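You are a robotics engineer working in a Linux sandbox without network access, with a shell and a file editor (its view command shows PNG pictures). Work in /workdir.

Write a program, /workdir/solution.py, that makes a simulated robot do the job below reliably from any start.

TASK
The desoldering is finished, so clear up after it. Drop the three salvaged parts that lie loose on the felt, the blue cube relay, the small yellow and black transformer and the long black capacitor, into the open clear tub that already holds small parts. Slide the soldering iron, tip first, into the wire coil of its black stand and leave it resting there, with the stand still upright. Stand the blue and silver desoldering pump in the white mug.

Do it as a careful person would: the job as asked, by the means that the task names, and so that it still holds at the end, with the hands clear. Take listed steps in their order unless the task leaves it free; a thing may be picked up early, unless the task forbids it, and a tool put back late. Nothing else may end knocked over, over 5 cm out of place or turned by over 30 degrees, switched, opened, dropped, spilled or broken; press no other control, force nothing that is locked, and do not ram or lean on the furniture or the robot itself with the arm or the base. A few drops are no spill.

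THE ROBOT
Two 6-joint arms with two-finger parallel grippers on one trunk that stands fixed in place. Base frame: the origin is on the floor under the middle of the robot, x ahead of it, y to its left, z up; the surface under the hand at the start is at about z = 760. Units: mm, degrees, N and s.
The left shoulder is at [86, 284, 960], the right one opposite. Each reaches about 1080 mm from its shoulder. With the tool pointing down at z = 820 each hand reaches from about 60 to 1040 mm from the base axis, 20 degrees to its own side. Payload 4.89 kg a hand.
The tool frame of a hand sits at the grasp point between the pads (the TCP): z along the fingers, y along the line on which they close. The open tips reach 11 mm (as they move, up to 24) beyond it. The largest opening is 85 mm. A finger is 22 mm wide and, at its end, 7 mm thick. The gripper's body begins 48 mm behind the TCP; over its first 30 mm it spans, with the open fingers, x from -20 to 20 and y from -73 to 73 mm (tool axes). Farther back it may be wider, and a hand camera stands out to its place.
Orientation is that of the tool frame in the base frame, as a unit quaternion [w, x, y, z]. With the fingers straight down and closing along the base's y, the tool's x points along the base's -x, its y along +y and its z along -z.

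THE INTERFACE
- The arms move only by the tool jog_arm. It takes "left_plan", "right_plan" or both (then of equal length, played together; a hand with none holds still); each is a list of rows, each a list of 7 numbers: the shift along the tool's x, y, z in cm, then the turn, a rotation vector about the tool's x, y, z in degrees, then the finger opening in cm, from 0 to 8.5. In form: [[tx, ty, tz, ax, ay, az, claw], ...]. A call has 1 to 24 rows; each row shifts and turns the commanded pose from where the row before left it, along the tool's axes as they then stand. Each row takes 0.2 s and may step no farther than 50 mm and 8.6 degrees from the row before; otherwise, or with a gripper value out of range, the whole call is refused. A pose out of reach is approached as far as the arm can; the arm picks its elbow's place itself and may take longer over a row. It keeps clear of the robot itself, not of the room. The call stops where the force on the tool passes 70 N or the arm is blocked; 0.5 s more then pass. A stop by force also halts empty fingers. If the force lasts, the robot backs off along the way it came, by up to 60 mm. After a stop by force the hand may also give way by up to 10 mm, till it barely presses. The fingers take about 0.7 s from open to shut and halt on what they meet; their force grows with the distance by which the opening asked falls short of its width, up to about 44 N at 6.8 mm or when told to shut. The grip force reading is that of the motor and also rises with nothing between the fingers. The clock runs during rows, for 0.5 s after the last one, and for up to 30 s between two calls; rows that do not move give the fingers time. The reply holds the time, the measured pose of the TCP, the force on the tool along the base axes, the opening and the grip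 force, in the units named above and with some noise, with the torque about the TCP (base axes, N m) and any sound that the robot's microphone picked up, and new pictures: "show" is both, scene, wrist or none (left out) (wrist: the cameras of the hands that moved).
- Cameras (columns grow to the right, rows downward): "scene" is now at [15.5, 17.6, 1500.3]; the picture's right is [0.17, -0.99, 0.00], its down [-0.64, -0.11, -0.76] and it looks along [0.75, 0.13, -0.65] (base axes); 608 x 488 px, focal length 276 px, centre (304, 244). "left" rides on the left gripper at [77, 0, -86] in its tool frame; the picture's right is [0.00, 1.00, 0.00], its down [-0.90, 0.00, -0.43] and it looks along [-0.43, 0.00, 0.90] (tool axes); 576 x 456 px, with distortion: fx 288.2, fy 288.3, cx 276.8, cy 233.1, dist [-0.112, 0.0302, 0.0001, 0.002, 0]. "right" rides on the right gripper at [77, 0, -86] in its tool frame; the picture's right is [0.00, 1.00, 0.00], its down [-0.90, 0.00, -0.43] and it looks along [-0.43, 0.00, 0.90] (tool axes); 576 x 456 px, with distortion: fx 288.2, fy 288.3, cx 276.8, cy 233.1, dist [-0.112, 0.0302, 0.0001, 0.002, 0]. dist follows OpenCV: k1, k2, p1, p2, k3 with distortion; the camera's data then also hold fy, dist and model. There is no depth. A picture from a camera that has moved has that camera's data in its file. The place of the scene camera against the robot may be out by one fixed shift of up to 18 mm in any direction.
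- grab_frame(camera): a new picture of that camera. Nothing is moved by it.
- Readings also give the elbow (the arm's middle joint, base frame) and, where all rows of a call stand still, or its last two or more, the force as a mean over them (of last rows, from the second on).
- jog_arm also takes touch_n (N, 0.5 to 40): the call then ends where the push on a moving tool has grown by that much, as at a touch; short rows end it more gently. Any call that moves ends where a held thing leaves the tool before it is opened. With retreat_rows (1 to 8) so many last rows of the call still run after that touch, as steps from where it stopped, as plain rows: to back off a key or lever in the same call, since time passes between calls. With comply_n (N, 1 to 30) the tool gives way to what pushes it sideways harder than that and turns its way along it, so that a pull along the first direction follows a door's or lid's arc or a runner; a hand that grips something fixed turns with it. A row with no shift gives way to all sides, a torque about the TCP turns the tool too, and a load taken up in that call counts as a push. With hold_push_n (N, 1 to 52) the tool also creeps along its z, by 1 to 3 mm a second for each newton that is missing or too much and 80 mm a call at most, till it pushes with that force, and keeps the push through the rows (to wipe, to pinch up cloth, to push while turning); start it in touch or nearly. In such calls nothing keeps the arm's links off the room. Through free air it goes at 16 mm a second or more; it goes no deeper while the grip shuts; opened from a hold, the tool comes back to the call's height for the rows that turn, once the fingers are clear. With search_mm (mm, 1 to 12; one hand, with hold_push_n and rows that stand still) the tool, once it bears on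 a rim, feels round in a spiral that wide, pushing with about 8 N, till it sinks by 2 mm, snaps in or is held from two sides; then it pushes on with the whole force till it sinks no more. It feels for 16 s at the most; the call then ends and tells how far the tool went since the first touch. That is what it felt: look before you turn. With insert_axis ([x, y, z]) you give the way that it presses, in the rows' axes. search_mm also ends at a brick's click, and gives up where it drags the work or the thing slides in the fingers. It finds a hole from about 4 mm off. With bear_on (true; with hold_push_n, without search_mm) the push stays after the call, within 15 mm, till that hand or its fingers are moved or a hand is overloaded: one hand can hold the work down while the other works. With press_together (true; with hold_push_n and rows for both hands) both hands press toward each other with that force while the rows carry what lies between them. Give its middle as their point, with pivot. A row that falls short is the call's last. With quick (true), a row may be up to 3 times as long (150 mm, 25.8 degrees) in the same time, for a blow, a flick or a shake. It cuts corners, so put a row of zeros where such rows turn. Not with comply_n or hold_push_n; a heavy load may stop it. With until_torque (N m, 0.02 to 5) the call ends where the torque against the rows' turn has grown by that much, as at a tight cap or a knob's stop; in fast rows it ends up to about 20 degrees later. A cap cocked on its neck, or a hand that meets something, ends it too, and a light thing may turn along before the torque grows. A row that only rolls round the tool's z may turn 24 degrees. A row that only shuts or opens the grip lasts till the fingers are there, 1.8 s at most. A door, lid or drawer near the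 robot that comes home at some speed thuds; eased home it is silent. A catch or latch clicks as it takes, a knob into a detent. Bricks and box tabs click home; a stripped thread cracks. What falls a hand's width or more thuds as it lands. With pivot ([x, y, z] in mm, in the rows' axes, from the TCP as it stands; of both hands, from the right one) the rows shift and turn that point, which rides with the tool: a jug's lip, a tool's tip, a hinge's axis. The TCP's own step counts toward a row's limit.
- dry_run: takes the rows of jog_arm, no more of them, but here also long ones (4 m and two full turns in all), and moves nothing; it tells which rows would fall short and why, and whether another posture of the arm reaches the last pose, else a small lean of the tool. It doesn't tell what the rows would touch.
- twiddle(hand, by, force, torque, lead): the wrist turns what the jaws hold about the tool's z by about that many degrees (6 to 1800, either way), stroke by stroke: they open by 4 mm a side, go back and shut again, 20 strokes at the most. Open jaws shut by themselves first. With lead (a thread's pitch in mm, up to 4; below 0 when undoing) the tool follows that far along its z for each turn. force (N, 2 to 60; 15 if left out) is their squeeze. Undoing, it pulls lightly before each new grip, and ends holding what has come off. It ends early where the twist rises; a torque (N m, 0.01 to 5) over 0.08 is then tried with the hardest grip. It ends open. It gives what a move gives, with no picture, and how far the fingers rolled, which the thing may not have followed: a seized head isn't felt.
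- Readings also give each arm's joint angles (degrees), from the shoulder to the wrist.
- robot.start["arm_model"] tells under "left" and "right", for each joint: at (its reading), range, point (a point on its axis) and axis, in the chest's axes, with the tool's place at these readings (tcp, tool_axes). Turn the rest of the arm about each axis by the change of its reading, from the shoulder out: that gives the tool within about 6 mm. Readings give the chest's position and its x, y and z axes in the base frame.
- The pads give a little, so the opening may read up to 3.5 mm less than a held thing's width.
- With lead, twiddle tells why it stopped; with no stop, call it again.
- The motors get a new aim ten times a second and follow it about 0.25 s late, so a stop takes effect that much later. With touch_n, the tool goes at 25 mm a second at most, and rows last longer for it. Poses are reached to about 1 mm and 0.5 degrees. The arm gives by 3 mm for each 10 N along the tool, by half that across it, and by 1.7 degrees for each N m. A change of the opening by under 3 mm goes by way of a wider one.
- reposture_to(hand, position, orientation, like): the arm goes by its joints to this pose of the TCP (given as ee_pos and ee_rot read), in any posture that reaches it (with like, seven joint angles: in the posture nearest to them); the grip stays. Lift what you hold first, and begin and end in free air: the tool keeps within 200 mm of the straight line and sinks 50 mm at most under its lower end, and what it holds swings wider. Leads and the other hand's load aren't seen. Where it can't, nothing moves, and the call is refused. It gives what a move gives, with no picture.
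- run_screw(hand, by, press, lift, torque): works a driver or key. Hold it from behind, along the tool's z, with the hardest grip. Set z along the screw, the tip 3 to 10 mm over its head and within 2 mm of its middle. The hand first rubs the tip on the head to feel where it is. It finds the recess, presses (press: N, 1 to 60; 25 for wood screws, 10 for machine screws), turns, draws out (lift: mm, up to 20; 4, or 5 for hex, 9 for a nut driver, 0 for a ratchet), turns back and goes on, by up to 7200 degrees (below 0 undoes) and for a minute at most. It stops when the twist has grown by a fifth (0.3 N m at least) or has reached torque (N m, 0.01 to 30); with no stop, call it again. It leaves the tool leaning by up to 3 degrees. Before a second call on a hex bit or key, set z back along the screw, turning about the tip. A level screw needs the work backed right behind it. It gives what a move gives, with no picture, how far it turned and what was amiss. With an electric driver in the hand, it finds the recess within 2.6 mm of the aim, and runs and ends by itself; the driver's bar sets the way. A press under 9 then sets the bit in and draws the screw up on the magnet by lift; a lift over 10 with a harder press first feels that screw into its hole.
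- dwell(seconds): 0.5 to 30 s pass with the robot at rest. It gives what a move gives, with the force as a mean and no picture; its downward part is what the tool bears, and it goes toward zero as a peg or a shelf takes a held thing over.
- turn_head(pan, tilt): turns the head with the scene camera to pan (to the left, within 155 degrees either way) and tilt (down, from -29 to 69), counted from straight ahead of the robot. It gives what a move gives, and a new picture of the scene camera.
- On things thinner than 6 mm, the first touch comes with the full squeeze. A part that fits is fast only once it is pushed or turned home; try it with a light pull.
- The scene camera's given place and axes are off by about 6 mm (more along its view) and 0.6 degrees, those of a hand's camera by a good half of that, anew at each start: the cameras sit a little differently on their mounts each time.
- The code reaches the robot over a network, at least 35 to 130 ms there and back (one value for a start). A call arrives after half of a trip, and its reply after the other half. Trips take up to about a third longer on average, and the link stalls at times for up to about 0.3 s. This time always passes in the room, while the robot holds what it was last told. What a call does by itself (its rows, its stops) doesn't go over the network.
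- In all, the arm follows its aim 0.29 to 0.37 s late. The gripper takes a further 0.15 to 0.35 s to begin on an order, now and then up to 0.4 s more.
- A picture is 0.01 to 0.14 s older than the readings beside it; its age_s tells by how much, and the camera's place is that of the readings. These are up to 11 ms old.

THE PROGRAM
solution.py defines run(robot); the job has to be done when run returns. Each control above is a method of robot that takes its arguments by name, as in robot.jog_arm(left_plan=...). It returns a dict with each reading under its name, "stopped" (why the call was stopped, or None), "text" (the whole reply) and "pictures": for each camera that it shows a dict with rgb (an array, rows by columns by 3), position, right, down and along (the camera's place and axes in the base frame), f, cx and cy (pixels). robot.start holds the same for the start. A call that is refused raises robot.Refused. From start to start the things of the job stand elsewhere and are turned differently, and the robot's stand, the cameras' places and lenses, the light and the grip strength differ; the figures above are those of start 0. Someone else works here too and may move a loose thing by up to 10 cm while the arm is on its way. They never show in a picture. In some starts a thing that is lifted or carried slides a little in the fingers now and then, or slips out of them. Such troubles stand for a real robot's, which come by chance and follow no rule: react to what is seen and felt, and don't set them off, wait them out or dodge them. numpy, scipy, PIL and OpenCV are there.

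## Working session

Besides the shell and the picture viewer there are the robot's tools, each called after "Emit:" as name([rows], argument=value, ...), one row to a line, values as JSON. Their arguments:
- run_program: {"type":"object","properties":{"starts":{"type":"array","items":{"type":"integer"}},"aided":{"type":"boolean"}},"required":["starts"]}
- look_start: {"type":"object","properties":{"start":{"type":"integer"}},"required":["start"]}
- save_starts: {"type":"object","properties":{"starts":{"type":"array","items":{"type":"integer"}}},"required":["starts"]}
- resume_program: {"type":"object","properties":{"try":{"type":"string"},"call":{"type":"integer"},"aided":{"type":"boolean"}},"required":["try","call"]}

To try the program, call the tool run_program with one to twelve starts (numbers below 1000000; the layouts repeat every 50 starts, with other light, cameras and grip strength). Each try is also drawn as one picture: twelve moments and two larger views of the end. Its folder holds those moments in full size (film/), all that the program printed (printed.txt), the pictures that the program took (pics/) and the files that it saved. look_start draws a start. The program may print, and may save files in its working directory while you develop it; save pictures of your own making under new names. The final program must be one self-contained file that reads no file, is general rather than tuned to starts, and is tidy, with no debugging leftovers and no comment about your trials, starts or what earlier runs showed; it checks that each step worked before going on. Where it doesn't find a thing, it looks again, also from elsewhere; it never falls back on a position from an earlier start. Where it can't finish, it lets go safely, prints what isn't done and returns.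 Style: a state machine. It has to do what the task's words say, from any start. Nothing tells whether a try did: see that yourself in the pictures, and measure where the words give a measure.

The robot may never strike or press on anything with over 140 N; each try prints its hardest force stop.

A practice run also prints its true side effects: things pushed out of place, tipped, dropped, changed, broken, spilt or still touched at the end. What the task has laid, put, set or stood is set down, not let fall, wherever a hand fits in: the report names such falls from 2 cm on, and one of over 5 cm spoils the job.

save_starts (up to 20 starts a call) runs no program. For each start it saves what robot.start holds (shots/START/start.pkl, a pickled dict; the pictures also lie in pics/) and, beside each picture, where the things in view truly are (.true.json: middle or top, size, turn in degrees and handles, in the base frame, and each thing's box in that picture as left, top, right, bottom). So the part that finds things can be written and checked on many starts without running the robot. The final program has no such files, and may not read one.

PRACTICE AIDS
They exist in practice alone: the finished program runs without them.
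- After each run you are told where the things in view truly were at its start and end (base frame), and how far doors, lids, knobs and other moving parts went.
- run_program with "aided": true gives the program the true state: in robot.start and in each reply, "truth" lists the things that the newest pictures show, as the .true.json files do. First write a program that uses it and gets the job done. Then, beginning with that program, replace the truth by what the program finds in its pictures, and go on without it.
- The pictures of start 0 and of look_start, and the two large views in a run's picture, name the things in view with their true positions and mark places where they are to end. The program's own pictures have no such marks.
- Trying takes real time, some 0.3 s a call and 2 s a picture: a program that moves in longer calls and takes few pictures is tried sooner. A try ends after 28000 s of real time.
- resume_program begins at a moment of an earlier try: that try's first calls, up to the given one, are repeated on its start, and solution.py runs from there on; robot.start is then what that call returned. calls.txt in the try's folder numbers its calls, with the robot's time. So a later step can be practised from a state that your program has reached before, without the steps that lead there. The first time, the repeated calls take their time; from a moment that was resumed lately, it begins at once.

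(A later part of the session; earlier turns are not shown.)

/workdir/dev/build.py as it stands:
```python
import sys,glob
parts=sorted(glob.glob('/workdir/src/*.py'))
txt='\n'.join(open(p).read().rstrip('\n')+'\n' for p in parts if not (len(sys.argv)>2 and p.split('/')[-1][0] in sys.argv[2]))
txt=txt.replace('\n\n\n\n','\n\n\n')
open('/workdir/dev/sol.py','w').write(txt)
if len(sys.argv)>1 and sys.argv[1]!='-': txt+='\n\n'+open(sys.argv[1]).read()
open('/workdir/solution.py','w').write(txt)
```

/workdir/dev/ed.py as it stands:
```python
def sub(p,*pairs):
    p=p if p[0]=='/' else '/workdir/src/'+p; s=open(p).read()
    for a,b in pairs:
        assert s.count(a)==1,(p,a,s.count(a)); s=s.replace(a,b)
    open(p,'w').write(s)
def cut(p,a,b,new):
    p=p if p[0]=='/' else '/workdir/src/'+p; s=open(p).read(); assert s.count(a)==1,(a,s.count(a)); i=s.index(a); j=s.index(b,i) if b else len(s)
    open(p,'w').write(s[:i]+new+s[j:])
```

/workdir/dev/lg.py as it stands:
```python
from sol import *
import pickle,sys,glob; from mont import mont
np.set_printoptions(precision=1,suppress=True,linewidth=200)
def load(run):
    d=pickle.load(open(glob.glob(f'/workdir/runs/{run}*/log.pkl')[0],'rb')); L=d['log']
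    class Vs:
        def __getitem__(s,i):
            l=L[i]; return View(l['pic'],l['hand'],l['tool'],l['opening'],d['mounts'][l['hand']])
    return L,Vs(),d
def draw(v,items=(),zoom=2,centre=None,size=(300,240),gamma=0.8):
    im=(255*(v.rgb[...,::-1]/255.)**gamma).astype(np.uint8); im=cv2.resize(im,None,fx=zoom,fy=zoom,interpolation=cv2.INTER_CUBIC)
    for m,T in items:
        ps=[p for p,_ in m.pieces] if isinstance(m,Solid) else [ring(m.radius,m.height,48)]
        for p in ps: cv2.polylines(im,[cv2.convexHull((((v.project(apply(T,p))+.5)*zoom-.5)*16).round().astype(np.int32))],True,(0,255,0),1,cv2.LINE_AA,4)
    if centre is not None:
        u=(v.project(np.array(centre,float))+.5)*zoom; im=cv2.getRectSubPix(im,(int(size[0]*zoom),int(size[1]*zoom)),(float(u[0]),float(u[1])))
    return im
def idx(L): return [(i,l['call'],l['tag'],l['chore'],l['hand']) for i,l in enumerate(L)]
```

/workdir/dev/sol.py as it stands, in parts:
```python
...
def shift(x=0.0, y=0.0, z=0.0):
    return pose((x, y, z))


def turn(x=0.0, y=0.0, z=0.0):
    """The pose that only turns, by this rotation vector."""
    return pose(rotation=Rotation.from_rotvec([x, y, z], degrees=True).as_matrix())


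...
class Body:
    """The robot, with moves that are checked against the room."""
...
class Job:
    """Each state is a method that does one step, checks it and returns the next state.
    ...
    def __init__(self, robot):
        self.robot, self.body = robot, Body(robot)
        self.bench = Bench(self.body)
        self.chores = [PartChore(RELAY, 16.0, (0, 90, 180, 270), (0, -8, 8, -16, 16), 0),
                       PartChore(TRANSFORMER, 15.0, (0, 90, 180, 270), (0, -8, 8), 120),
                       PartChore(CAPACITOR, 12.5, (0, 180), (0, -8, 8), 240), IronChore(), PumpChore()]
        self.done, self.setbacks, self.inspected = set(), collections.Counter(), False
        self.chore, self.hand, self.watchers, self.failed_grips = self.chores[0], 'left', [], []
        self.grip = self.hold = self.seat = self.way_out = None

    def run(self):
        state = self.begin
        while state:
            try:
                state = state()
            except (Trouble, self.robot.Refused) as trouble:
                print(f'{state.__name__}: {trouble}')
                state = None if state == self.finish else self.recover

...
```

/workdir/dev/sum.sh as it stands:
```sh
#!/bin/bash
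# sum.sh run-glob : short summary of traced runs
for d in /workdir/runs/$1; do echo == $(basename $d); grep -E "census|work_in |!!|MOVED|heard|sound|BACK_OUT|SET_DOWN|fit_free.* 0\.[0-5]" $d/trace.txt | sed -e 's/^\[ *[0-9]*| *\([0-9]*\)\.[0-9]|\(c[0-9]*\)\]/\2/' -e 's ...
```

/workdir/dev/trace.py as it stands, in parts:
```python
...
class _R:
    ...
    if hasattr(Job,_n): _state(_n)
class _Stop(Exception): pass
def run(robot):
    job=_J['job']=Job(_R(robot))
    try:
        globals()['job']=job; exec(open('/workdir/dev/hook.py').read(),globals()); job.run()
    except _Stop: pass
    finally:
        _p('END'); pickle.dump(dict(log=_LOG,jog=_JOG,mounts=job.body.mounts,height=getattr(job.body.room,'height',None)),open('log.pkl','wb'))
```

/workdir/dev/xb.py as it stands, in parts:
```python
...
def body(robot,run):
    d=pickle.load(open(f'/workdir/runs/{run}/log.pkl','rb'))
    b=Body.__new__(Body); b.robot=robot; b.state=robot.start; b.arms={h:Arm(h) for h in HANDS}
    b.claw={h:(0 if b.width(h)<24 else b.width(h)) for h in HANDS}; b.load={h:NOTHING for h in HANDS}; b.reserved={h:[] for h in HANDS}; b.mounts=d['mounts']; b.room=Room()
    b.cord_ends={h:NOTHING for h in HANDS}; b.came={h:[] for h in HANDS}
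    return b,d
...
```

View /workdir/view/a.png

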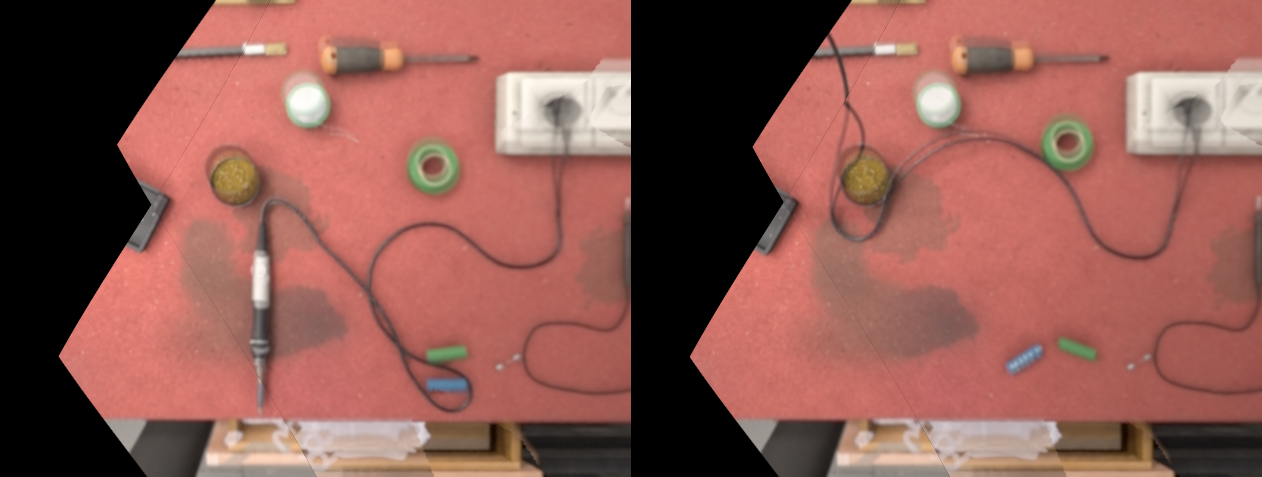

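```bash
cd /workdir && python - <<'E'
import sys
sys.path.insert(0,'dev')
from ed import *
sub('h_job.py',("""            except (Trouble, self.robot.Refused) as trouble:
                print(f'{state.__name__}: {trouble}')
""","""            except Exception as trouble:  # Whatever went wrong, the robot must not stop with a thing in its hand.
                print(f'{state.__name__}: {trouble}')
"""),("self.robot, self.body = robot, Body(robot)","self.body = Body(robot)"))
sub('/workdir/dev/trace.py',("class _Stop(Exception)","class _Stop(BaseException)"),("    job=_J['job']=Job(_R(robot))\n","    job=_J['job']=Job(_R(robot)); job.robot=job.body.robot\n"))
E
grep -n "self.robot" src/h_job.py
python dev/build.py dev/trace.py && python -c "import solution" && echo ok; awk 'length>120' dev/sol.py
```

```text
ok
        return [[shift(lift, side, height) @ turn(x=roll) for height in np.interp(range(8), (wait, 5), (top, top - 1.4))]
        """The best (hand, tool pose) for taking the thing, with its target in mind. A change of plan costs `inertia`."""
```

```bash
cd /workdir && python - <<'E'
import sys
sys.path.insert(0,'dev')
from ed import *
sub('g_chores.py',("""        return [[shift(lift, side, height) @ turn(x=roll) for height in np.interp(range(8), (wait, 5), (top, top - 1.4))]
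                for roll, side in lanes for top, lift, wait in ((2.4, 1, 2), (1.0, 0, 0), (-0.4, 0, 0))]""",
"""        return [[shift(lift, side, top - down) @ turn(x=roll) for down in np.interp(range(8), (wait, 5), (0, 1.4))]
                for roll, side in lanes for top, lift, wait in ((2.4, 1, 2), (1.0, 0, 0), (-0.4, 0, 0))]"""))
sub('h_job.py',("The best (hand, tool pose) for taking the thing, with its target in mind. A change of plan costs `inertia`.","The best (hand, tool pose) for taking the thing, with its target in mind. A new plan costs `inertia`."))
E
python dev/build.py dev/trace.py && python -c "import solution" && echo ok; awk 'length>120' dev/sol.py
```

```text
ok
```

Emit:
run_program(starts=[350,351,352,353,354,355,356,357,358,359], aided=true)

```text
start 350: the program ran to its end; ended at 511 s after 220 calls; force stops 0; side effects: none; picture: runs/059_start350/film.png
truly, at the start (base frame, mm): small yellow transformer middle [620.0, 230.0, 768.0], turned -90.0 degrees; clear parts tub middle [710.0, 212.0, 788.0], turned -28.0 degrees; blue relay middle [558.0, 350.0, 767.0], turned 83.0 degrees; long black capacitor middle [520.0, 220.0, 766.0], turned -90.0 degrees; soldering iron middle [612.0, -232.0, 771.0], turned 0.0 degrees; iron stand coil top [746.0, 23.0, 803.0], turned -117.0 degrees; blue desoldering pump middle [579.0, 121.0, 770.0], turned -1.0 degrees; mug middle [926.0, 190.0, 807.0], turned -136.0 degrees; soldering iron stand middle [749.0, 8.0, 818.0], turned -117.0 degrees; soldering iron heat dial middle [669.0, -232.0, 780.0], turned to 150.0 degrees (shut 0.0, open 250.0); black speaker cabinet middle [661.0, 577.0, 945.0], turned -90.0 degrees; brass wool middle [765.0, -150.0, 781.0], slid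 to -0.0 (shut 0.0, open 14.0); brass wool tip cleaner middle [765.0, -150.0, 775.0], turned -90.0 degrees; rosin lump middle [618.0, 350.0, 764.0], turned -90.0 degrees; desoldering pump release button middle [574.0, 121.0, 784.0], slid to -0.0 (shut 0.0, open 3.0); penlight battery middle [540.0, -420.0, 767.0], turned -82.0 degrees
truly, at the end (base frame, mm): small yellow transformer middle [699.0, 217.0, 774.0], turned 128.0 degrees; clear parts tub middle [711.0, 212.0, 788.0], turned -27.0 degrees; blue relay middle [728.0, 232.0, 771.0], turned -5.0 degrees; long black capacitor middle [710.0, 203.0, 777.0], turned 22.0 degrees; soldering iron middle [798.0, -79.0, 894.0], turned -28.0 degrees; iron stand coil top [731.0, -43.0, 803.0], turned -119.0 degrees; blue desoldering pump middle [955.0, 220.0, 856.0], turned 45.0 degrees; mug middle [926.0, 190.0, 807.0], turned -136.0 degrees; soldering iron stand middle [734.0, -58.0, 818.0], turned -119.0 degrees; black speaker cabinet middle [661.0, 577.0, 945.0], turned -90.0 degrees; penlight battery middle [500.0, -420.0, 767.0], turned -90.0 degrees; penlight battery middle [540.0, -420.0, 767.0], turned -82.0 degrees
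truly, parts that move: soldering iron heat dial turns from 0 (shut) to 250 (open) degrees: 150 at the start, 150 to 150 on the way, 150 at the end; brass wool slides from 0 (shut) to 14 (open) mm: -0 at the start, -0 to -0 on the way, -0 at the end; desoldering pump release button slides from 0 (shut) to 3 (open) mm: -0 at the start, -0 to -0 on the way, -0 at the end; desoldering pump plunger slides from 0 (shut) to 48 (open) mm: 45 at the start, 45 to 45 on the way, 45 at the end; tweezers leg turns from 0 (shut) to 5 (open) degrees: -0 at the start, -0 to -0 on the way, -0 at the end; left bench drawer slides from 0 (shut) to 320 (open) mm: 92 at the start, 92 to 92 on the way, 92 at the end
align: the iron is not in line with the stand

start 351: the program ran to its end; ended at 571 s after 257 calls; force stops 0; side effects: none; picture: runs/059_start351/film.png
truly, at the start (base frame, mm): small yellow transformer middle [780.0, -80.0, 768.0], turned 90.0 degrees; clear parts tub middle [657.0, -217.0, 788.0], turned 163.0 degrees; blue relay middle [770.0, 71.0, 767.0], turned 178.0 degrees; long black capacitor middle [880.0, -70.0, 766.0], turned 90.0 degrees; soldering iron middle [912.0, 220.0, 771.0], turned -69.0 degrees; iron stand coil top [654.0, 127.0, 803.0], turned 63.0 degrees; blue desoldering pump middle [821.0, 23.0, 773.0], turned -170.0 degrees; mug middle [564.0, -34.0, 807.0], turned -5.0 degrees; soldering iron stand middle [651.0, 142.0, 818.0], turned 63.0 degrees; lid middle [515.0, -180.0, 812.0], turned 90.0 degrees; black speaker cabinet middle [739.0, -427.0, 945.0], turned 90.0 degrees; lidded spare tub middle [515.0, -180.0, 787.0], turned 90.0 degrees; pale yellow disc capacitor middle [635.0, -215.0, 776.0], turned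 -177.0 degrees; dark green capacitor middle [628.0, -228.0, 770.0], turned 163.0 degrees; red film capacitor middle [633.0, -198.0, 767.0], turned -127.0 degrees; dark purple capacitor middle [653.0, -225.0, 770.0], turned -147.0 degrees
truly, at the end (base frame, mm): small yellow transformer middle [646.0, -203.0, 775.0], turned -60.0 degrees; clear parts tub middle [657.0, -217.0, 788.0], turned 163.0 degrees; blue relay middle [670.0, -211.0, 771.0], turned 124.0 degrees; long black capacitor middle [643.0, -234.0, 777.0], turned 130.0 degrees; soldering iron middle [588.0, 160.0, 895.0], turned 151.0 degrees; iron stand coil top [655.0, 126.0, 803.0], turned 64.0 degrees; blue desoldering pump middle [525.0, -43.0, 856.0], turned -154.0 degrees; mug middle [564.0, -34.0, 807.0], turned -5.0 degrees; soldering iron stand middle [651.0, 141.0, 818.0], turned 64.0 degrees; lid middle [270.0, -695.0, 970.0], turned 120.0 degrees; soldering iron cord middle [611.0, 414.0, 842.0]; blue box capacitor middle [367.0, 352.0, 770.0], turned 90.0 degrees; black relay middle [362.0, 327.0, 771.0], turned 90.0 degrees; yellow box capacitor middle [328.0, 340.0, 770.0], turned 90.0 degrees; yellow taped choke middle [334.0, 310.0, 770.0], turned 90.0 degrees; blue disc varistor middle [303.0, 336.0, 770.0], turned 90.0 degrees
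truly, parts that move: tweezers leg turns from 0 (shut) to 5 (open) degrees: -0 at the start, -0 to -0 on the way, -0 at the end; desoldering pump plunger slides from 0 (shut) to 48 (open) mm: 45 at the start, 45 to 45 on the way, 45 at the end; brass wool slides from 0 (shut) to 14 (open) mm: -0 at the start, -0 to -0 on the way, -0 at the end; soldering iron heat dial turns from 0 (shut) to 250 (open) degrees: 150 at the start, 150 to 150 on the way, 150 at the end; desoldering pump release button slides from 0 (shut) to 3 (open) mm: -0 at the start, -0 to -0 on the way, -0 at the end

start 352: the program ran to its end; ended at 531 s after 207 calls; force stops 0; side effects: none; picture: runs/059_start352/film.png
truly, at the start (base frame, mm): small yellow transformer middle [570.0, 180.0, 768.0], turned -90.0 degrees; clear parts tub middle [675.0, 311.0, 788.0], turned -131.0 degrees; blue relay middle [702.0, 114.0, 767.0], turned -38.0 degrees; long black capacitor middle [470.0, 170.0, 766.0], turned -90.0 degrees; soldering iron middle [435.0, -155.0, 771.0], turned -91.0 degrees; iron stand coil top [696.0, -27.0, 803.0], turned -117.0 degrees; blue desoldering pump middle [529.0, 71.0, 770.0], turned -1.0 degrees; mug middle [819.0, 135.0, 807.0], turned -60.0 degrees; soldering iron stand middle [699.0, -42.0, 818.0], turned -117.0 degrees; black speaker cabinet middle [611.0, 527.0, 945.0], turned -90.0 degrees; brass wool middle [715.0, -200.0, 781.0], slid to -0.0 (shut 0.0, open 14.0); soldering iron heat dial middle [434.0, -212.0, 780.0], turned to 150.0 degrees (shut 0.0, open 250.0); brass wool tip cleaner middle [715.0, -200.0, 775.0], turned -90.0 degrees; rosin lump middle [568.0, 300.0, 764.0], turned -90.0 degrees; soldering iron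 cord middle [571.0, -338.0, 766.0]; pale yellow disc capacitor middle [665.0, 292.0, 776.0], turned -112.0 degrees
truly, at the end (base frame, mm): small yellow transformer middle [677.0, 335.0, 774.0], turned -174.0 degrees; clear parts tub middle [675.0, 311.0, 788.0], turned -131.0 degrees; blue relay middle [679.0, 318.0, 771.0], turned 3.0 degrees; long black capacitor middle [671.0, 307.0, 785.0], turned -29.0 degrees; soldering iron middle [764.0, -62.0, 894.0], turned -27.0 degrees; iron stand coil top [697.0, -27.0, 803.0], turned -117.0 degrees; blue desoldering pump middle [826.0, 168.0, 856.0], turned 46.0 degrees; mug middle [819.0, 135.0, 807.0], turned -60.0 degrees; soldering iron stand middle [700.0, -43.0, 818.0], turned -117.0 degrees; black speaker cabinet middle [611.0, 527.0, 945.0], turned -90.0 degrees; penlight battery middle [450.0, -470.0, 767.0], turned -90.0 degrees; penlight battery middle [490.0, -470.0, 767.0], turned -82.0 degrees
truly, parts that move: brass wool slides from 0 (shut) to 14 (open) mm: -0 at the start, -0 to -0 on the way, -0 at the end; soldering iron heat dial turns from 0 (shut) to 250 (open) degrees: 150 at the start, 150 to 150 on the way, 150 at the end; desoldering pump release button slides from 0 (shut) to 3 (open) mm: -0 at the start, -0 to -0 on the way, -0 at the end; desoldering pump plunger slides from 0 (shut) to 48 (open) mm: 45 at the start, 45 to 45 on the way, 45 at the end; tweezers leg turns from 0 (shut) to 5 (open) degrees: -0 at the start, -0 to -0 on the way, -0 at the end; left bench drawer slides from 0 (shut) to 320 (open) mm: 92 at the start, 92 to 92 on the way, 92 at the end

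start 353: the program ran to its end; ended at 481 s after 207 calls; force stops 0; side effects: none; picture: runs/059_start353/film.png
truly, at the start (base frame, mm): small yellow transformer middle [570.0, 230.0, 768.0], turned -90.0 degrees; clear parts tub middle [647.0, 263.0, 788.0], turned -175.0 degrees; blue relay middle [649.0, 341.0, 767.0], turned -120.0 degrees; long black capacitor middle [470.0, 220.0, 766.0], turned -90.0 degrees; soldering iron middle [459.0, -70.0, 771.0], turned -104.0 degrees; iron stand coil top [696.0, 23.0, 803.0], turned -117.0 degrees; blue desoldering pump middle [529.0, 121.0, 770.0], turned -1.0 degrees; mug middle [870.0, 171.0, 807.0], turned 176.0 degrees; soldering iron stand middle [699.0, 8.0, 818.0], turned -117.0 degrees; black speaker cabinet middle [611.0, 578.0, 945.0], turned -90.0 degrees; rosin lump middle [568.0, 350.0, 764.0], turned -90.0 degrees; pale yellow disc capacitor middle [626.0, 256.0, 776.0], turned -155.0 degrees; dark green capacitor middle [624.0, 242.0, 770.0], turned -175.0 degrees; small black capacitor middle [653.0, 283.0, 769.0], turned -179.0 degrees; dark purple capacitor middle [646.0, 254.0, 770.0], turned -125.0 degrees; small yellow capacitor middle [664.0, 286.0, 766.0], turned -168.0 degrees
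truly, at the end (base frame, mm): small yellow transformer middle [637.0, 279.0, 771.0], turned -140.0 degrees; clear parts tub middle [645.0, 260.0, 788.0], turned -174.0 degrees; blue relay middle [662.0, 263.0, 774.0], turned -5.0 degrees; long black capacitor middle [637.0, 240.0, 777.0], turned -2.0 degrees; soldering iron middle [763.0, -10.0, 894.0], turned -27.0 degrees; iron stand coil top [695.0, 24.0, 803.0], turned -117.0 degrees; blue desoldering pump middle [905.0, 186.0, 856.0], turned 44.0 degrees; mug middle [870.0, 171.0, 807.0], turned 176.0 degrees; soldering iron stand middle [699.0, 8.0, 818.0], turned -117.0 degrees; black speaker cabinet middle [611.0, 578.0, 945.0], turned -90.0 degrees; penlight battery middle [450.0, -420.0, 767.0], turned -90.0 degrees; penlight battery middle [490.0, -420.0, 767.0], turned -82.0 degrees; cartridge fuse middle [479.0, -501.0, 763.0], turned -60.0 degrees
truly, parts that move: soldering iron heat dial turns from 0 (shut) to 250 (open) degrees: 150 at the start, 150 to 150 on the way, 150 at the end; desoldering pump release button slides from 0 (shut) to 3 (open) mm: -0 at the start, -0 to -0 on the way, -0 at the end; desoldering pump plunger slides from 0 (shut) to 48 (open) mm: 45 at the start, 45 to 45 on the way, 45 at the end; brass wool slides from 0 (shut) to 14 (open) mm: -0 at the start, -0 to -0 on the way, -0 at the end; tweezers leg turns from 0 (shut) to 5 (open) degrees: -0 at the start, -0 to -0 on the way, -0 at the end; left bench drawer slides from 0 (shut) to 320 (open) mm: 92 at the start, 92 to 92 on the way, 92 at the end

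start 354: the program ran to its end; ended at 515 s after 216 calls; force stops 0; side effects: none; picture: runs/059_start354/film.png
truly, at the start (base frame, mm): small yellow transformer middle [620.0, 180.0, 768.0], turned -90.0 degrees; clear parts tub middle [775.0, 142.0, 788.0], turned 27.0 degrees; blue relay middle [530.0, 19.0, 767.0], turned 138.0 degrees; long black capacitor middle [520.0, 170.0, 766.0], turned -90.0 degrees; soldering iron middle [662.0, -315.0, 771.0], turned -90.0 degrees; iron stand coil top [746.0, -27.0, 803.0], turned -117.0 degrees; blue desoldering pump middle [579.0, 71.0, 770.0], turned -1.0 degrees; mug middle [940.0, 136.0, 807.0], turned 84.0 degrees; soldering iron stand middle [749.0, -42.0, 818.0], turned -117.0 degrees; desoldering pump release button middle [574.0, 71.0, 784.0], slid to -0.0 (shut 0.0, open 3.0); brass wool middle [765.0, -200.0, 781.0], slid to -0.0 (shut 0.0, open 14.0); desoldering pump plunger middle [615.0, 70.0, 774.0], slid to 45.0 (shut 0.0, open 48.0); brass wool tip cleaner middle [765.0, -200.0, 775.0], turned -90.0 degrees; rosin lump middle [618.0, 300.0, 764.0], turned -90.0 degrees; black speaker cabinet middle [661.0, 527.0, 945.0], turned -90.0 degrees; soldering iron heat dial middle [662.0, -372.0, 780.0], turned to 150.0 degrees (shut 0.0, open 250.0)
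truly, at the end (base frame, mm): small yellow transformer middle [769.0, 134.0, 772.0], turned -124.0 degrees; clear parts tub middle [774.0, 143.0, 788.0], turned 27.0 degrees; blue relay middle [788.0, 135.0, 772.0], turned -93.0 degrees; long black capacitor middle [764.0, 123.0, 784.0], turned 4.0 degrees; soldering iron middle [812.0, -61.0, 894.0], turned -27.0 degrees; iron stand coil top [745.0, -26.0, 803.0], turned -118.0 degrees; blue desoldering pump middle [957.0, 132.0, 856.0], turned 36.0 degrees; mug middle [940.0, 136.0, 807.0], turned 84.0 degrees; soldering iron stand middle [748.0, -41.0, 818.0], turned -118.0 degrees; black speaker cabinet middle [661.0, 527.0, 945.0], turned -90.0 degrees; penlight battery middle [500.0, -470.0, 767.0], turned -90.0 degrees
truly, parts that move: desoldering pump release button slides from 0 (shut) to 3 (open) mm: -0 at the start, -0 to -0 on the way, -0 at the end; brass wool slides from 0 (shut) to 14 (open) mm: -0 at the start, -0 to -0 on the way, -0 at the end; desoldering pump plunger slides from 0 (shut) to 48 (open) mm: 45 at the start, 45 to 45 on the way, 45 at the end; soldering iron heat dial turns from 0 (shut) to 250 (open) degrees: 150 at the start, 150 to 150 on the way, 150 at the end; left bench drawer slides from 0 (shut) to 320 (open) mm: 92 at the start, 92 to 92 on the way, 92 at the end; tweezers leg turns from 0 (shut) to 5 (open) degrees: -0 at the start, -0 to -0 on the way, -0 at the end

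start 355: the program ran to its end; ended at 522 s after 231 calls; force stops 0; side effects: chip of solder was pushed out of place; picture: runs/059_start355/film.png
truly, at the start (base frame, mm): small yellow transformer middle [620.0, 130.0, 768.0], turned -90.0 degrees; clear parts tub middle [731.0, 116.0, 788.0], turned -176.0 degrees; blue relay middle [575.0, -35.0, 767.0], turned 74.0 degrees; long black capacitor middle [520.0, 120.0, 766.0], turned -90.0 degrees; soldering iron middle [570.0, -268.0, 771.0], turned 163.0 degrees; iron stand coil top [746.0, -77.0, 803.0], turned -117.0 degrees; blue desoldering pump middle [579.0, 21.0, 770.0], turned -1.0 degrees; mug middle [917.0, 102.0, 807.0], turned 154.0 degrees; soldering iron stand middle [749.0, -92.0, 818.0], turned -117.0 degrees; soldering iron heat dial middle [516.0, -251.0, 780.0], turned to 150.0 degrees (shut 0.0, open 250.0); black speaker cabinet middle [661.0, 477.0, 945.0], turned -90.0 degrees; desoldering pump release button middle [574.0, 21.0, 784.0], slid to -0.0 (shut 0.0, open 3.0); brass wool middle [765.0, -250.0, 781.0], slid to -0.0 (shut 0.0, open 14.0); desoldering pump plunger middle [615.0, 20.0, 774.0], slid to 45.0 (shut 0.0, open 48.0); brass wool tip cleaner middle [765.0, -250.0, 775.0], turned -90.0 degrees; rosin lump middle [618.0, 250.0, 764.0], turned -90.0 degrees
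truly, at the end (base frame, mm): small yellow transformer middle [728.0, 130.0, 771.0], turned -50.0 degrees; clear parts tub middle [731.0, 116.0, 788.0], turned -176.0 degrees; blue relay middle [746.0, 116.0, 775.0], turned -174.0 degrees; long black capacitor middle [719.0, 98.0, 777.0], turned 143.0 degrees; soldering iron middle [814.0, -111.0, 894.0], turned -27.0 degrees; iron stand coil top [746.0, -77.0, 803.0], turned -117.0 degrees; blue desoldering pump middle [957.0, 95.0, 856.0], turned 3.0 degrees; mug middle [917.0, 102.0, 807.0], turned 154.0 degrees; soldering iron stand middle [750.0, -92.0, 818.0], turned -117.0 degrees; black speaker cabinet middle [661.0, 477.0, 945.0], turned -90.0 degrees
truly, parts that move: soldering iron heat dial turns from 0 (shut) to 250 (open) degrees: 150 at the start, 150 to 150 on the way, 150 at the end; desoldering pump release button slides from 0 (shut) to 3 (open) mm: -0 at the start, -0 to -0 on the way, -0 at the end; brass wool slides from 0 (shut) to 14 (open) mm: -0 at the start, -0 to -0 on the way, -0 at the end; desoldering pump plunger slides from 0 (shut) to 48 (open) mm: 45 at the start, 45 to 45 on the way, 45 at the end; left bench drawer slides from 0 (shut) to 320 (open) mm: 92 at the start, 92 to 92 on the way, 92 at the end; tweezers leg turns from 0 (shut) to 5 (open) degrees: -0 at the start, -0 to -0 on the way, -0 at the end
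grasp: the pump did not come up

start 356: the program ran to its end; ended at 594 s after 240 calls; force stops 0; side effects: chip of solder was pushed out of place; picture: runs/059_start356/film.png
truly, at the start (base frame, mm): small yellow transformer middle [620.0, 230.0, 768.0], turned -90.0 degrees; clear parts tub middle [746.0, 367.0, 788.0], turned 71.0 degrees; blue relay middle [593.0, 310.0, 767.0], turned 55.0 degrees; long black capacitor middle [520.0, 220.0, 766.0], turned -90.0 degrees; soldering iron middle [567.0, -37.0, 771.0], turned 89.0 degrees; iron stand coil top [746.0, 23.0, 803.0], turned -117.0 degrees; blue desoldering pump middle [578.0, 145.0, 771.0], turned 3.0 degrees; mug middle [840.0, 176.0, 807.0], turned -60.0 degrees; soldering iron stand middle [749.0, 8.0, 818.0], turned -117.0 degrees; black speaker cabinet middle [661.0, 577.0, 945.0], turned -90.0 degrees; soldering iron heat dial middle [568.0, 20.0, 780.0], turned to 150.0 degrees (shut 0.0, open 250.0); rosin lump middle [618.0, 350.0, 764.0], turned -90.0 degrees; pale yellow disc capacitor middle [749.0, 388.0, 776.0], turned 90.0 degrees; dark green capacitor middle [736.0, 396.0, 770.0], turned 71.0 degrees; black capacitor middle [723.0, 350.0, 770.0], turned -164.0 degrees; dark purple capacitor middle [738.0, 371.0, 770.0], turned 121.0 degrees
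truly, at the end (base frame, mm): clear parts tub middle [746.0, 367.0, 788.0], turned 71.0 degrees; blue relay middle [764.0, 380.0, 776.0], turned 106.0 degrees; long black capacitor middle [751.0, 361.0, 776.0], turned -172.0 degrees; soldering iron middle [814.0, -11.0, 894.0], turned -26.0 degrees; iron stand coil top [746.0, 23.0, 803.0], turned -117.0 degrees; blue desoldering pump middle [841.0, 213.0, 856.0], turned 57.0 degrees; mug middle [840.0, 176.0, 807.0], turned -60.0 degrees; soldering iron stand middle [750.0, 8.0, 818.0], turned -117.0 degrees; black speaker cabinet middle [661.0, 577.0, 945.0], turned -90.0 degrees; penlight battery middle [500.0, -420.0, 767.0], turned -90.0 degrees; penlight battery middle [540.0, -420.0, 767.0], turned -82.0 degrees
truly, parts that move: soldering iron heat dial turns from 0 (shut) to 250 (open) degrees: 150 at the start, 150 to 150 on the way, 150 at the end; desoldering pump release button slides from 0 (shut) to 3 (open) mm: -0 at the start, -0 to -0 on the way, -0 at the end; desoldering pump plunger slides from 0 (shut) to 48 (open) mm: 45 at the start, 45 to 45 on the way, 45 at the end; brass wool slides from 0 (shut) to 14 (open) mm: -0 at the start, -0 to -0 on the way, -0 at the end; tweezers leg turns from 0 (shut) to 5 (open) degrees: -0 at the start, -0 to -0 on the way, -0 at the end
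grasp: the pump did not come up

start 357: the program ran to its end; ended at 502 s after 207 calls; force stops 0; side effects: none; picture: runs/059_start357/film.png
truly, at the start (base frame, mm): small yellow transformer middle [620.0, 180.0, 768.0], turned -90.0 degrees; clear parts tub middle [719.0, 270.0, 788.0], turned -173.0 degrees; blue relay middle [551.0, 355.0, 767.0], turned 177.0 degrees; long black capacitor middle [520.0, 170.0, 766.0], turned -90.0 degrees; soldering iron middle [581.0, -292.0, 771.0], turned 163.0 degrees; iron stand coil top [746.0, -27.0, 803.0], turned -117.0 degrees; blue desoldering pump middle [579.0, 71.0, 770.0], turned -1.0 degrees; mug middle [849.0, 140.0, 807.0], turned 9.0 degrees; soldering iron stand middle [749.0, -42.0, 818.0], turned -117.0 degrees; black speaker cabinet middle [661.0, 527.0, 945.0], turned -90.0 degrees; soldering iron heat dial middle [527.0, -275.0, 780.0], turned to 150.0 degrees (shut 0.0, open 250.0); brass wool middle [765.0, -200.0, 781.0], slid to -0.0 (shut 0.0, open 14.0); rosin lump middle [618.0, 300.0, 764.0], turned -90.0 degrees; brass wool tip cleaner middle [765.0, -200.0, 775.0], turned -90.0 degrees; desoldering pump release button middle [574.0, 71.0, 784.0], slid to -0.0 (shut 0.0, open 3.0); desoldering pump plunger middle [615.0, 70.0, 774.0], slid to 45.0 (shut 0.0, open 48.0)
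truly, at the end (base frame, mm): small yellow transformer middle [736.0, 293.0, 778.0], turned -17.0 degrees; clear parts tub middle [719.0, 270.0, 788.0], turned -173.0 degrees; blue relay middle [720.0, 279.0, 771.0], turned 157.0 degrees; long black capacitor middle [712.0, 252.0, 777.0], turned -11.0 degrees; soldering iron middle [813.0, -61.0, 895.0], turned -27.0 degrees; iron stand coil top [746.0, -27.0, 803.0], turned -117.0 degrees; blue desoldering pump middle [854.0, 132.0, 856.0], turned -11.0 degrees; mug middle [849.0, 140.0, 807.0], turned 9.0 degrees; soldering iron stand middle [749.0, -42.0, 818.0], turned -117.0 degrees; black speaker cabinet middle [661.0, 527.0, 945.0], turned -90.0 degrees; penlight battery middle [500.0, -470.0, 767.0], turned -90.0 degrees
truly, parts that move: soldering iron heat dial turns from 0 (shut) to 250 (open) degrees: 150 at the start, 150 to 150 on the way, 150 at the end; brass wool slides from 0 (shut) to 14 (open) mm: -0 at the start, -0 to -0 on the way, -0 at the end; desoldering pump release button slides from 0 (shut) to 3 (open) mm: -0 at the start, -0 to -0 on the way, -0 at the end; desoldering pump plunger slides from 0 (shut) to 48 (open) mm: 45 at the start, 45 to 45 on the way, 45 at the end; tweezers leg turns from 0 (shut) to 5 (open) degrees: -0 at the start, -0 to -0 on the way, -0 at the end; left bench drawer slides from 0 (shut) to 320 (open) mm: 92 at the start, 92 to 92 on the way, 92 at the end

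start 358: the program ran to its end; ended at 543 s after 218 calls; force stops 0; side effects: none; picture: runs/059_start358/film.png
truly, at the start (base frame, mm): small yellow transformer middle [570.0, 180.0, 768.0], turned -90.0 degrees; clear parts tub middle [672.0, 308.0, 788.0], turned 34.0 degrees; blue relay middle [505.0, 320.0, 767.0], turned 58.0 degrees; long black capacitor middle [470.0, 170.0, 766.0], turned -90.0 degrees; soldering iron middle [517.0, -135.0, 771.0], turned 55.0 degrees; iron stand coil top [696.0, -27.0, 803.0], turned -117.0 degrees; blue desoldering pump middle [530.0, 71.0, 770.0], turned 0.0 degrees; mug middle [698.0, 160.0, 807.0], turned -40.0 degrees; soldering iron stand middle [699.0, -42.0, 818.0], turned -117.0 degrees; black speaker cabinet middle [611.0, 527.0, 945.0], turned -90.0 degrees; soldering iron heat dial middle [550.0, -88.0, 780.0], turned to 150.0 degrees (shut 0.0, open 250.0); desoldering pump release button middle [524.0, 71.0, 784.0], slid to -0.0 (shut 0.0, open 3.0); desoldering pump plunger middle [565.0, 71.0, 774.0], slid to 45.0 (shut 0.0, open 48.0); brass wool middle [715.0, -200.0, 781.0], slid to -0.0 (shut 0.0, open 14.0); soldering iron cord middle [563.0, -271.0, 766.0]; rosin lump middle [568.0, 300.0, 764.0], turned -90.0 degrees
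truly, at the end (base frame, mm): clear parts tub middle [674.0, 309.0, 788.0], turned 35.0 degrees; blue relay middle [703.0, 309.0, 778.0], turned 103.0 degrees; long black capacitor middle [675.0, 296.0, 770.0], turned -56.0 degrees; soldering iron middle [763.0, -61.0, 894.0], turned -27.0 degrees; iron stand coil top [696.0, -26.0, 803.0], turned -117.0 degrees; blue desoldering pump middle [682.0, 195.0, 856.0], turned 92.0 degrees; mug middle [698.0, 160.0, 807.0], turned -40.0 degrees; soldering iron stand middle [699.0, -42.0, 818.0], turned -117.0 degrees; black speaker cabinet middle [611.0, 527.0, 945.0], turned -90.0 degrees; penlight battery middle [450.0, -470.0, 767.0], turned -90.0 degrees; penlight battery middle [490.0, -470.0, 767.0], turned -82.0 degrees
truly, parts that move: soldering iron heat dial turns from 0 (shut) to 250 (open) degrees: 150 at the start, 150 to 150 on the way, 150 at the end; desoldering pump release button slides from 0 (shut) to 3 (open) mm: -0 at the start, -0 to -0 on the way, -0 at the end; desoldering pump plunger slides from 0 (shut) to 48 (open) mm: 45 at the start, 45 to 45 on the way, 45 at the end; brass wool slides from 0 (shut) to 14 (open) mm: -0 at the start, -0 to -0 on the way, -0 at the end; tweezers leg turns from 0 (shut) to 5 (open) degrees: -0 at the start, -0 to -0 on the way, -0 at the end

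start 359: the program ran to its end; ended at 469 s after 201 calls; force stops 0; side effects: none; picture: runs/059_start359/film.png
truly, at the start (base frame, mm): small yellow transformer middle [570.0, 180.0, 768.0], turned -90.0 degrees; clear parts tub middle [689.0, 283.0, 788.0], turned 163.0 degrees; blue relay middle [551.0, 113.0, 767.0], turned -21.0 degrees; long black capacitor middle [470.0, 170.0, 766.0], turned -90.0 degrees; soldering iron middle [514.0, -269.0, 771.0], turned -4.0 degrees; iron stand coil top [696.0, -27.0, 803.0], turned -117.0 degrees; blue desoldering pump middle [529.0, 71.0, 770.0], turned -1.0 degrees; mug middle [728.0, 139.0, 807.0], turned -171.0 degrees; soldering iron stand middle [699.0, -42.0, 818.0], turned -117.0 degrees; brass wool middle [715.0, -200.0, 781.0], slid to -0.0 (shut 0.0, open 14.0); black speaker cabinet middle [611.0, 527.0, 945.0], turned -90.0 degrees; soldering iron heat dial middle [571.0, -273.0, 782.0], turned to 150.0 degrees (shut 0.0, open 250.0); brass wool tip cleaner middle [715.0, -200.0, 775.0], turned -90.0 degrees; soldering iron cord middle [611.0, -317.0, 767.0]; rosin lump middle [568.0, 300.0, 764.0], turned -90.0 degrees; solder wire reel middle [802.0, -313.0, 774.0], turned -110.0 degrees
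truly, at the end (base frame, mm): small yellow transformer middle [685.0, 303.0, 771.0], turned -51.0 degrees; clear parts tub middle [689.0, 283.0, 788.0], turned 163.0 degrees; blue relay middle [699.0, 292.0, 774.0], turned 43.0 degrees; long black capacitor middle [681.0, 280.0, 783.0], turned -35.0 degrees; soldering iron middle [764.0, -61.0, 894.0], turned -27.0 degrees; iron stand coil top [696.0, -27.0, 803.0], turned -117.0 degrees; blue desoldering pump middle [769.0, 135.0, 856.0], turned -17.0 degrees; mug middle [728.0, 139.0, 807.0], turned -171.0 degrees; soldering iron stand middle [700.0, -42.0, 818.0], turned -117.0 degrees; black speaker cabinet middle [611.0, 527.0, 945.0], turned -90.0 degrees; penlight battery middle [450.0, -470.0, 767.0], turned -90.0 degrees; penlight battery middle [490.0, -470.0, 767.0], turned -82.0 degrees
truly, parts that move: brass wool slides from 0 (shut) to 14 (open) mm: -0 at the start, -0 to -0 on the way, -0 at the end; soldering iron heat dial turns from 0 (shut) to 250 (open) degrees: 150 at the start, 150 to 150 on the way, 150 at the end; desoldering pump release button slides from 0 (shut) to 3 (open) mm: -0 at the start, -0 to -0 on the way, -0 at the end; desoldering pump plunger slides from 0 (shut) to 48 (open) mm: 45 at the start, 45 to 45 on the way, 45 at the end; tweezers leg turns from 0 (shut) to 5 (open) degrees: -0 at the start, -0 to -0 on the way, -0 at the end; left bench drawer slides from 0 (shut) to 320 (open) mm: 92 at the start, 92 to 92 on the way, 92 at the end
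```

```bash
cd /workdir; dev/sum.sh '059_*' | sed -e 's/\([0-9][0-9]\)\( \1\)\{2,\}/\1*/g'; for s in 355 356; do echo == $s; grep -B6 -A22 "did not come up" runs/059_start$s/trace.txt | grep -v "find tub\|find mug\|track stand" | cut -c1-170; done
```

```text
== 059_start350
c141 MOVED stand [-12.7 -64.9] err [-0.1 -0.6 1.5] tilt 0
c141 !! Trouble('the iron is not in line with the stand')
c171 ease work_in release 69 70 70 73 77 80 82 84 85 uv [ 0.6 -2.8] 
c220 W census
== 059_start351
c131 SET_DOWN pump
c202 ease work_in release 68 68 69* 70* 73 76 79 83 85 85 uv [-1.4 -0.1] 
c257 W census penlight battery 9mm 8deg; brass wool tip cleaner 9mm 4deg;
== 059_start352
c157 ease work_in release 74 82 85 85 uv [-0.5 0.6] 
c207 W census
== 059_start353
c158 ease work_in release 69 74 82 87 87 uv [-0.8 1.1] 
c207 W census
== 059_start354
c158 ease work_in release 74 82 85 85 uv [-0.5 0.2] 
c216 W census penlight battery 14mm -7deg;
== 059_start355
c160 ease work_in release 69 73 81 86 86 uv [0.3 1.2] 
c181 !! Trouble('the pump did not come up')
c231 W census
== 059_start356
c169 ease work_in release 67 67 68 72 76 81 83 83 uv [ 0.8 -1.3] 
c191 !! Trouble('the pump did not come up')
c240 W census
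== 059_start357
c156 ease work_in release 74 82 85 85 uv [0.2 0.3] 
c207 W census
== 059_start358
c163 ease work_in release 76 83 86 86 uv [0. 1.] 
c218 W census
== 059_start359
c152 ease work_in release 74 82 86 86 uv [ 0.5 -0.3] 
c201 W census
== 355
[ 593|392.8|c174] GRASP pump
[ 595|394.2|c176]   track pump 0.89 err [ 1.2 -0.   0.5 -0.2] tilt 1
[ 596|394.2|c177]   jog right [605.2  19.6 788.1] F [0.3 0.  0.2] w 36.5 
[ 597|396.5|c178]   track pump 0.86 err [ 1.  -0.1  0.5 -0.4] tilt 1
[ 599|399.4|c180]   set_claw right 0 -> 21.3
[ 602|399.4|c181]   jog right [606.   20.3 883.1] F [ 0.3 -0.5  0.1] w 0.0 stopped in row 8 (right hand): the held thing left the tool; the commanded pose is now the meas
[ 602|401.7|c181] !! Trouble('the pump did not come up')
[ 602|401.7|c181] RECOVER pump
[ 603|403.4|c182] RELOCATE pump
[ 606|407.9|c185]   gaze right True [ 25.6 -11.7 328.4]
[ 607|407.9|c186]   find pump 0.88 [480.5  24.1  -2. ] err [ 0.4  0.4  0.5 -0. ] tilt 0
[ 608|407.9|c186] OVERLOOK pump
[ 608|407.9|c186]   best_grip right [662.2  17.7 788.5] yaw 178 pitch 18 roll 0
[ 610|410.3|c187]   gaze right True [ 26.4 -11.7 328.1]
[ 611|410.3|c188] APPROACH pump
[ 612|410.3|c188]   best_grip right [662.2  17.7 788.5] yaw 178 pitch 18 roll 0
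[ 616|415.8|c192]   find stand 0.00 None
[ 617|415.8|c192]   track pump 0.89 err [ 0.3  0.4  0.5 -0. ] tilt 0
[ 619|415.8|c192]   best_grip right [662.1  17.7 788.5] yaw 178 pitch 18 roll 0
[ 621|419.4|c193] GRASP pump
== 356
[ 752|478.5|c184] GRASP pump
[ 754|480.2|c186]   track pump 0.66 err [ 0.  -0.2  0.5 -1.3] tilt 90
[ 755|480.2|c187]   jog right [651.9 142.3 788. ] F [-0.5  0.4 -0.5] w 35.8 
[ 756|482.7|c188]   track pump 0.65 err [ 0.   0.   0.5 -1.1] tilt 90
[ 758|485.8|c190]   set_claw right 0 -> 8.9
[ 760|485.8|c191]   jog right [652.2 143.6 881.9] F [-0.4 -0.9 -0.4] w 0.0 stopped in row 8 (right hand): the held thing left the tool; the commanded pose is now the meas
[ 760|488.2|c191] !! Trouble('the pump did not come up')
[ 760|488.2|c191] RECOVER pump
[ 762|490.1|c192] RELOCATE pump
[ 765|494.9|c195]   gaze right True [ 23.4 -18.2 330.1]
[ 766|494.9|c196]   find pump 0.68 [475.3 143.6   0.4] err [ 0.3  0.3  0.5 -0.6] tilt 90
[ 766|494.9|c196] OVERLOOK pump
[ 767|494.9|c196]   best_grip left [661.7 144.8 788.5] yaw -180 pitch 30 roll 0
[ 772|504.9|c198]   gaze left True [  0.6  26.  330.2]
[ 774|504.9|c199] APPROACH pump
[ 774|504.9|c199]   best_grip left [661.7 144.8 788.5] yaw -180 pitch 30 roll 0
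[ 780|513.0|c203]   find stand 0.01 [728.3  -1.5  71.1] err [  -9.7  -15.6 -171.9] tilt 0
[ 780|513.0|c203]   track pump 0.63 err [ 0.8 -0.2  0.5 -0.7] tilt 90
[ 781|513.0|c203]   best_grip left [662.2 144.2 788.5] yaw -180 pitch 30 roll 0
[ 782|515.4|c204] GRASP pump
```

```bash
cd /workdir && cat > dev/t63.py <<'E'
from lg import *
for run in sys.argv[1:]:
    L,V,d=load(run); print(run); seen=[]
    for l in L:
        for t in l['truth'] or []:
            if any(w in t['name'] for w in ('chip of','slug')) :
                x=(t['name'],*np.round(t.get('centre') or t.get('top')).astype(int).tolist())
                if all(x[0]!=y[0] or np.hypot(x[1]-y[1],x[2]-y[2])>3 for y in seen): seen.append(x); print('  ',l['call'],l['tag'],l['chore'],x,t.get('size'))
E
cd dev && python t63.py 059_start355 059_start356
```

```text
059_start355
   26 begin relay ('solder slug', 630, -45, 761) [11.0, 3.0, 2.0]
   26 begin relay ('solder slug', 654, -44, 761) [13.0, 3.0, 2.0]
   33 begin relay ('solder slug', 673, -75, 761) [12.0, 3.0, 2.0]
   33 begin relay ('solder slug', 718, -15, 761) [9.0, 3.0, 2.0]
059_start356
   24 begin relay ('solder slug', 630, 55, 761) [11.0, 3.0, 2.0]
   24 begin relay ('solder slug', 654, 56, 761) [13.0, 3.0, 2.0]
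   30 begin relay ('solder slug', 674, 25, 761) [12.0, 3.0, 2.0]
   131 approach iron ('solder slug', 718, 85, 761) [9.0, 3.0, 2.0]
```

```bash
cd /workdir && cat > dev/t64.py <<'E'
from lg import *
import glob
names=collections.Counter()
for run in ('059_start355','059_start356','059_start357'):
    L,V,d=load(run)
    for l in L:
        for t in l['truth'] or []: names[t['name']]+=1
print(sorted(names))
E
cd dev && python t64.py; cat crop.py; cat ../runs/059_start355/printed.txt; grep -n "" ../runs/059_start355/calls.txt | sed -n '172,200p' | cut -c1-140
```

```text
['black capacitor', 'black flux brush', 'black speaker cabinet', 'black test lead', 'black transistor', 'blue desoldering pump', 'blue relay', 'brass wool', 'brass wool tip cleaner', 'cartridge fuse', 'clear parts tub', 'cross screwdriver', 'crumpled white plastic bag', 'dark green capacitor', 'dark green driver board', 'dark grey inductor', 'dark purple capacitor', 'desoldering pump plunger', 'desoldering pump release button', 'eight-pin chip', 'grey box fuse', 'insulating tape', 'iron stand coil', 'left bench drawer', 'lid', 'lidded spare tub', 'long black capacitor', 'mug', 'pale yellow disc capacitor', 'penlight battery', 'red film capacitor', 'repair note', 'rosin lump', 'sealed fuse carton', 'small black capacitor', 'small yellow capacitor', 'small yellow transformer', 'solder chip', 'solder slug', 'solder wire reel', 'soldering iron', 'soldering iron cord', 'soldering iron heat dial', 'soldering iron plug', 'soldering iron stand', 'steel tweezers', 'tweezers leg']
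from lg import *
# crop.py run name half call... : crops around a thing's true centre
r,name,half=sys.argv[1:4]; half=int(half); L,V,d=load(r); ims=[];lab=[]
c=[]
for l,v in zip(L,V):
    for t in l['truth'] or []:
        if t['name']==name and (not sys.argv[4:] or str(l['call']) in sys.argv[4:]): c.append((np.linalg.norm(v.eye-t['centre']),l['call'],v,np.array(t['centre'])))
for dist,call,v,p in sorted(sorted(c,key=lambda x:x[0])[:8],key=lambda x:x[1]):
    h=int(half*288/dist); u=v.project(p)
    im=cv2.getRectSubPix(v.rgb[...,::-1].copy(),(2*h,2*h),tuple(map(float,u))); ims.append(cv2.resize(im,(340,340),interpolation=cv2.INTER_CUBIC)); lab.append(f'c{call}')
mont(ims,'../view/a.png',4,labels=lab)
grasp: the pump did not come up
172:172 388.7 s jog_arm
173:173 388.7 s grab_frame
174:174 392.8 s jog_arm
175:175 394.2 s jog_arm
176:176 394.3 s grab_frame
177:177 396.5 s jog_arm
178:178 396.6 s grab_frame
179:179 397.8 s jog_arm
180:180 399.4 s jog_arm
181:181 401.7 s jog_arm
182:182 403.4 s jog_arm
183:183 405.1 s jog_arm
184:184 406.1 s jog_arm
185:185 407.9 s jog_arm
186:186 407.9 s grab_frame
187:187 410.3 s jog_arm
188:188 410.3 s grab_frame
189:189 413.1 s jog_arm
190:190 414.7 s jog_arm
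191:191 415.8 s jog_arm
192:192 415.8 s grab_frame
193:193 419.4 s jog_arm
194:194 420.9 s jog_arm
195:195 420.9 s grab_frame
196:196 423.3 s jog_arm
197:197 423.4 s grab_frame
198:198 424.4 s jog_arm
199:199 426.1 s jog_arm
200:200 428.3 s jog_arm
```

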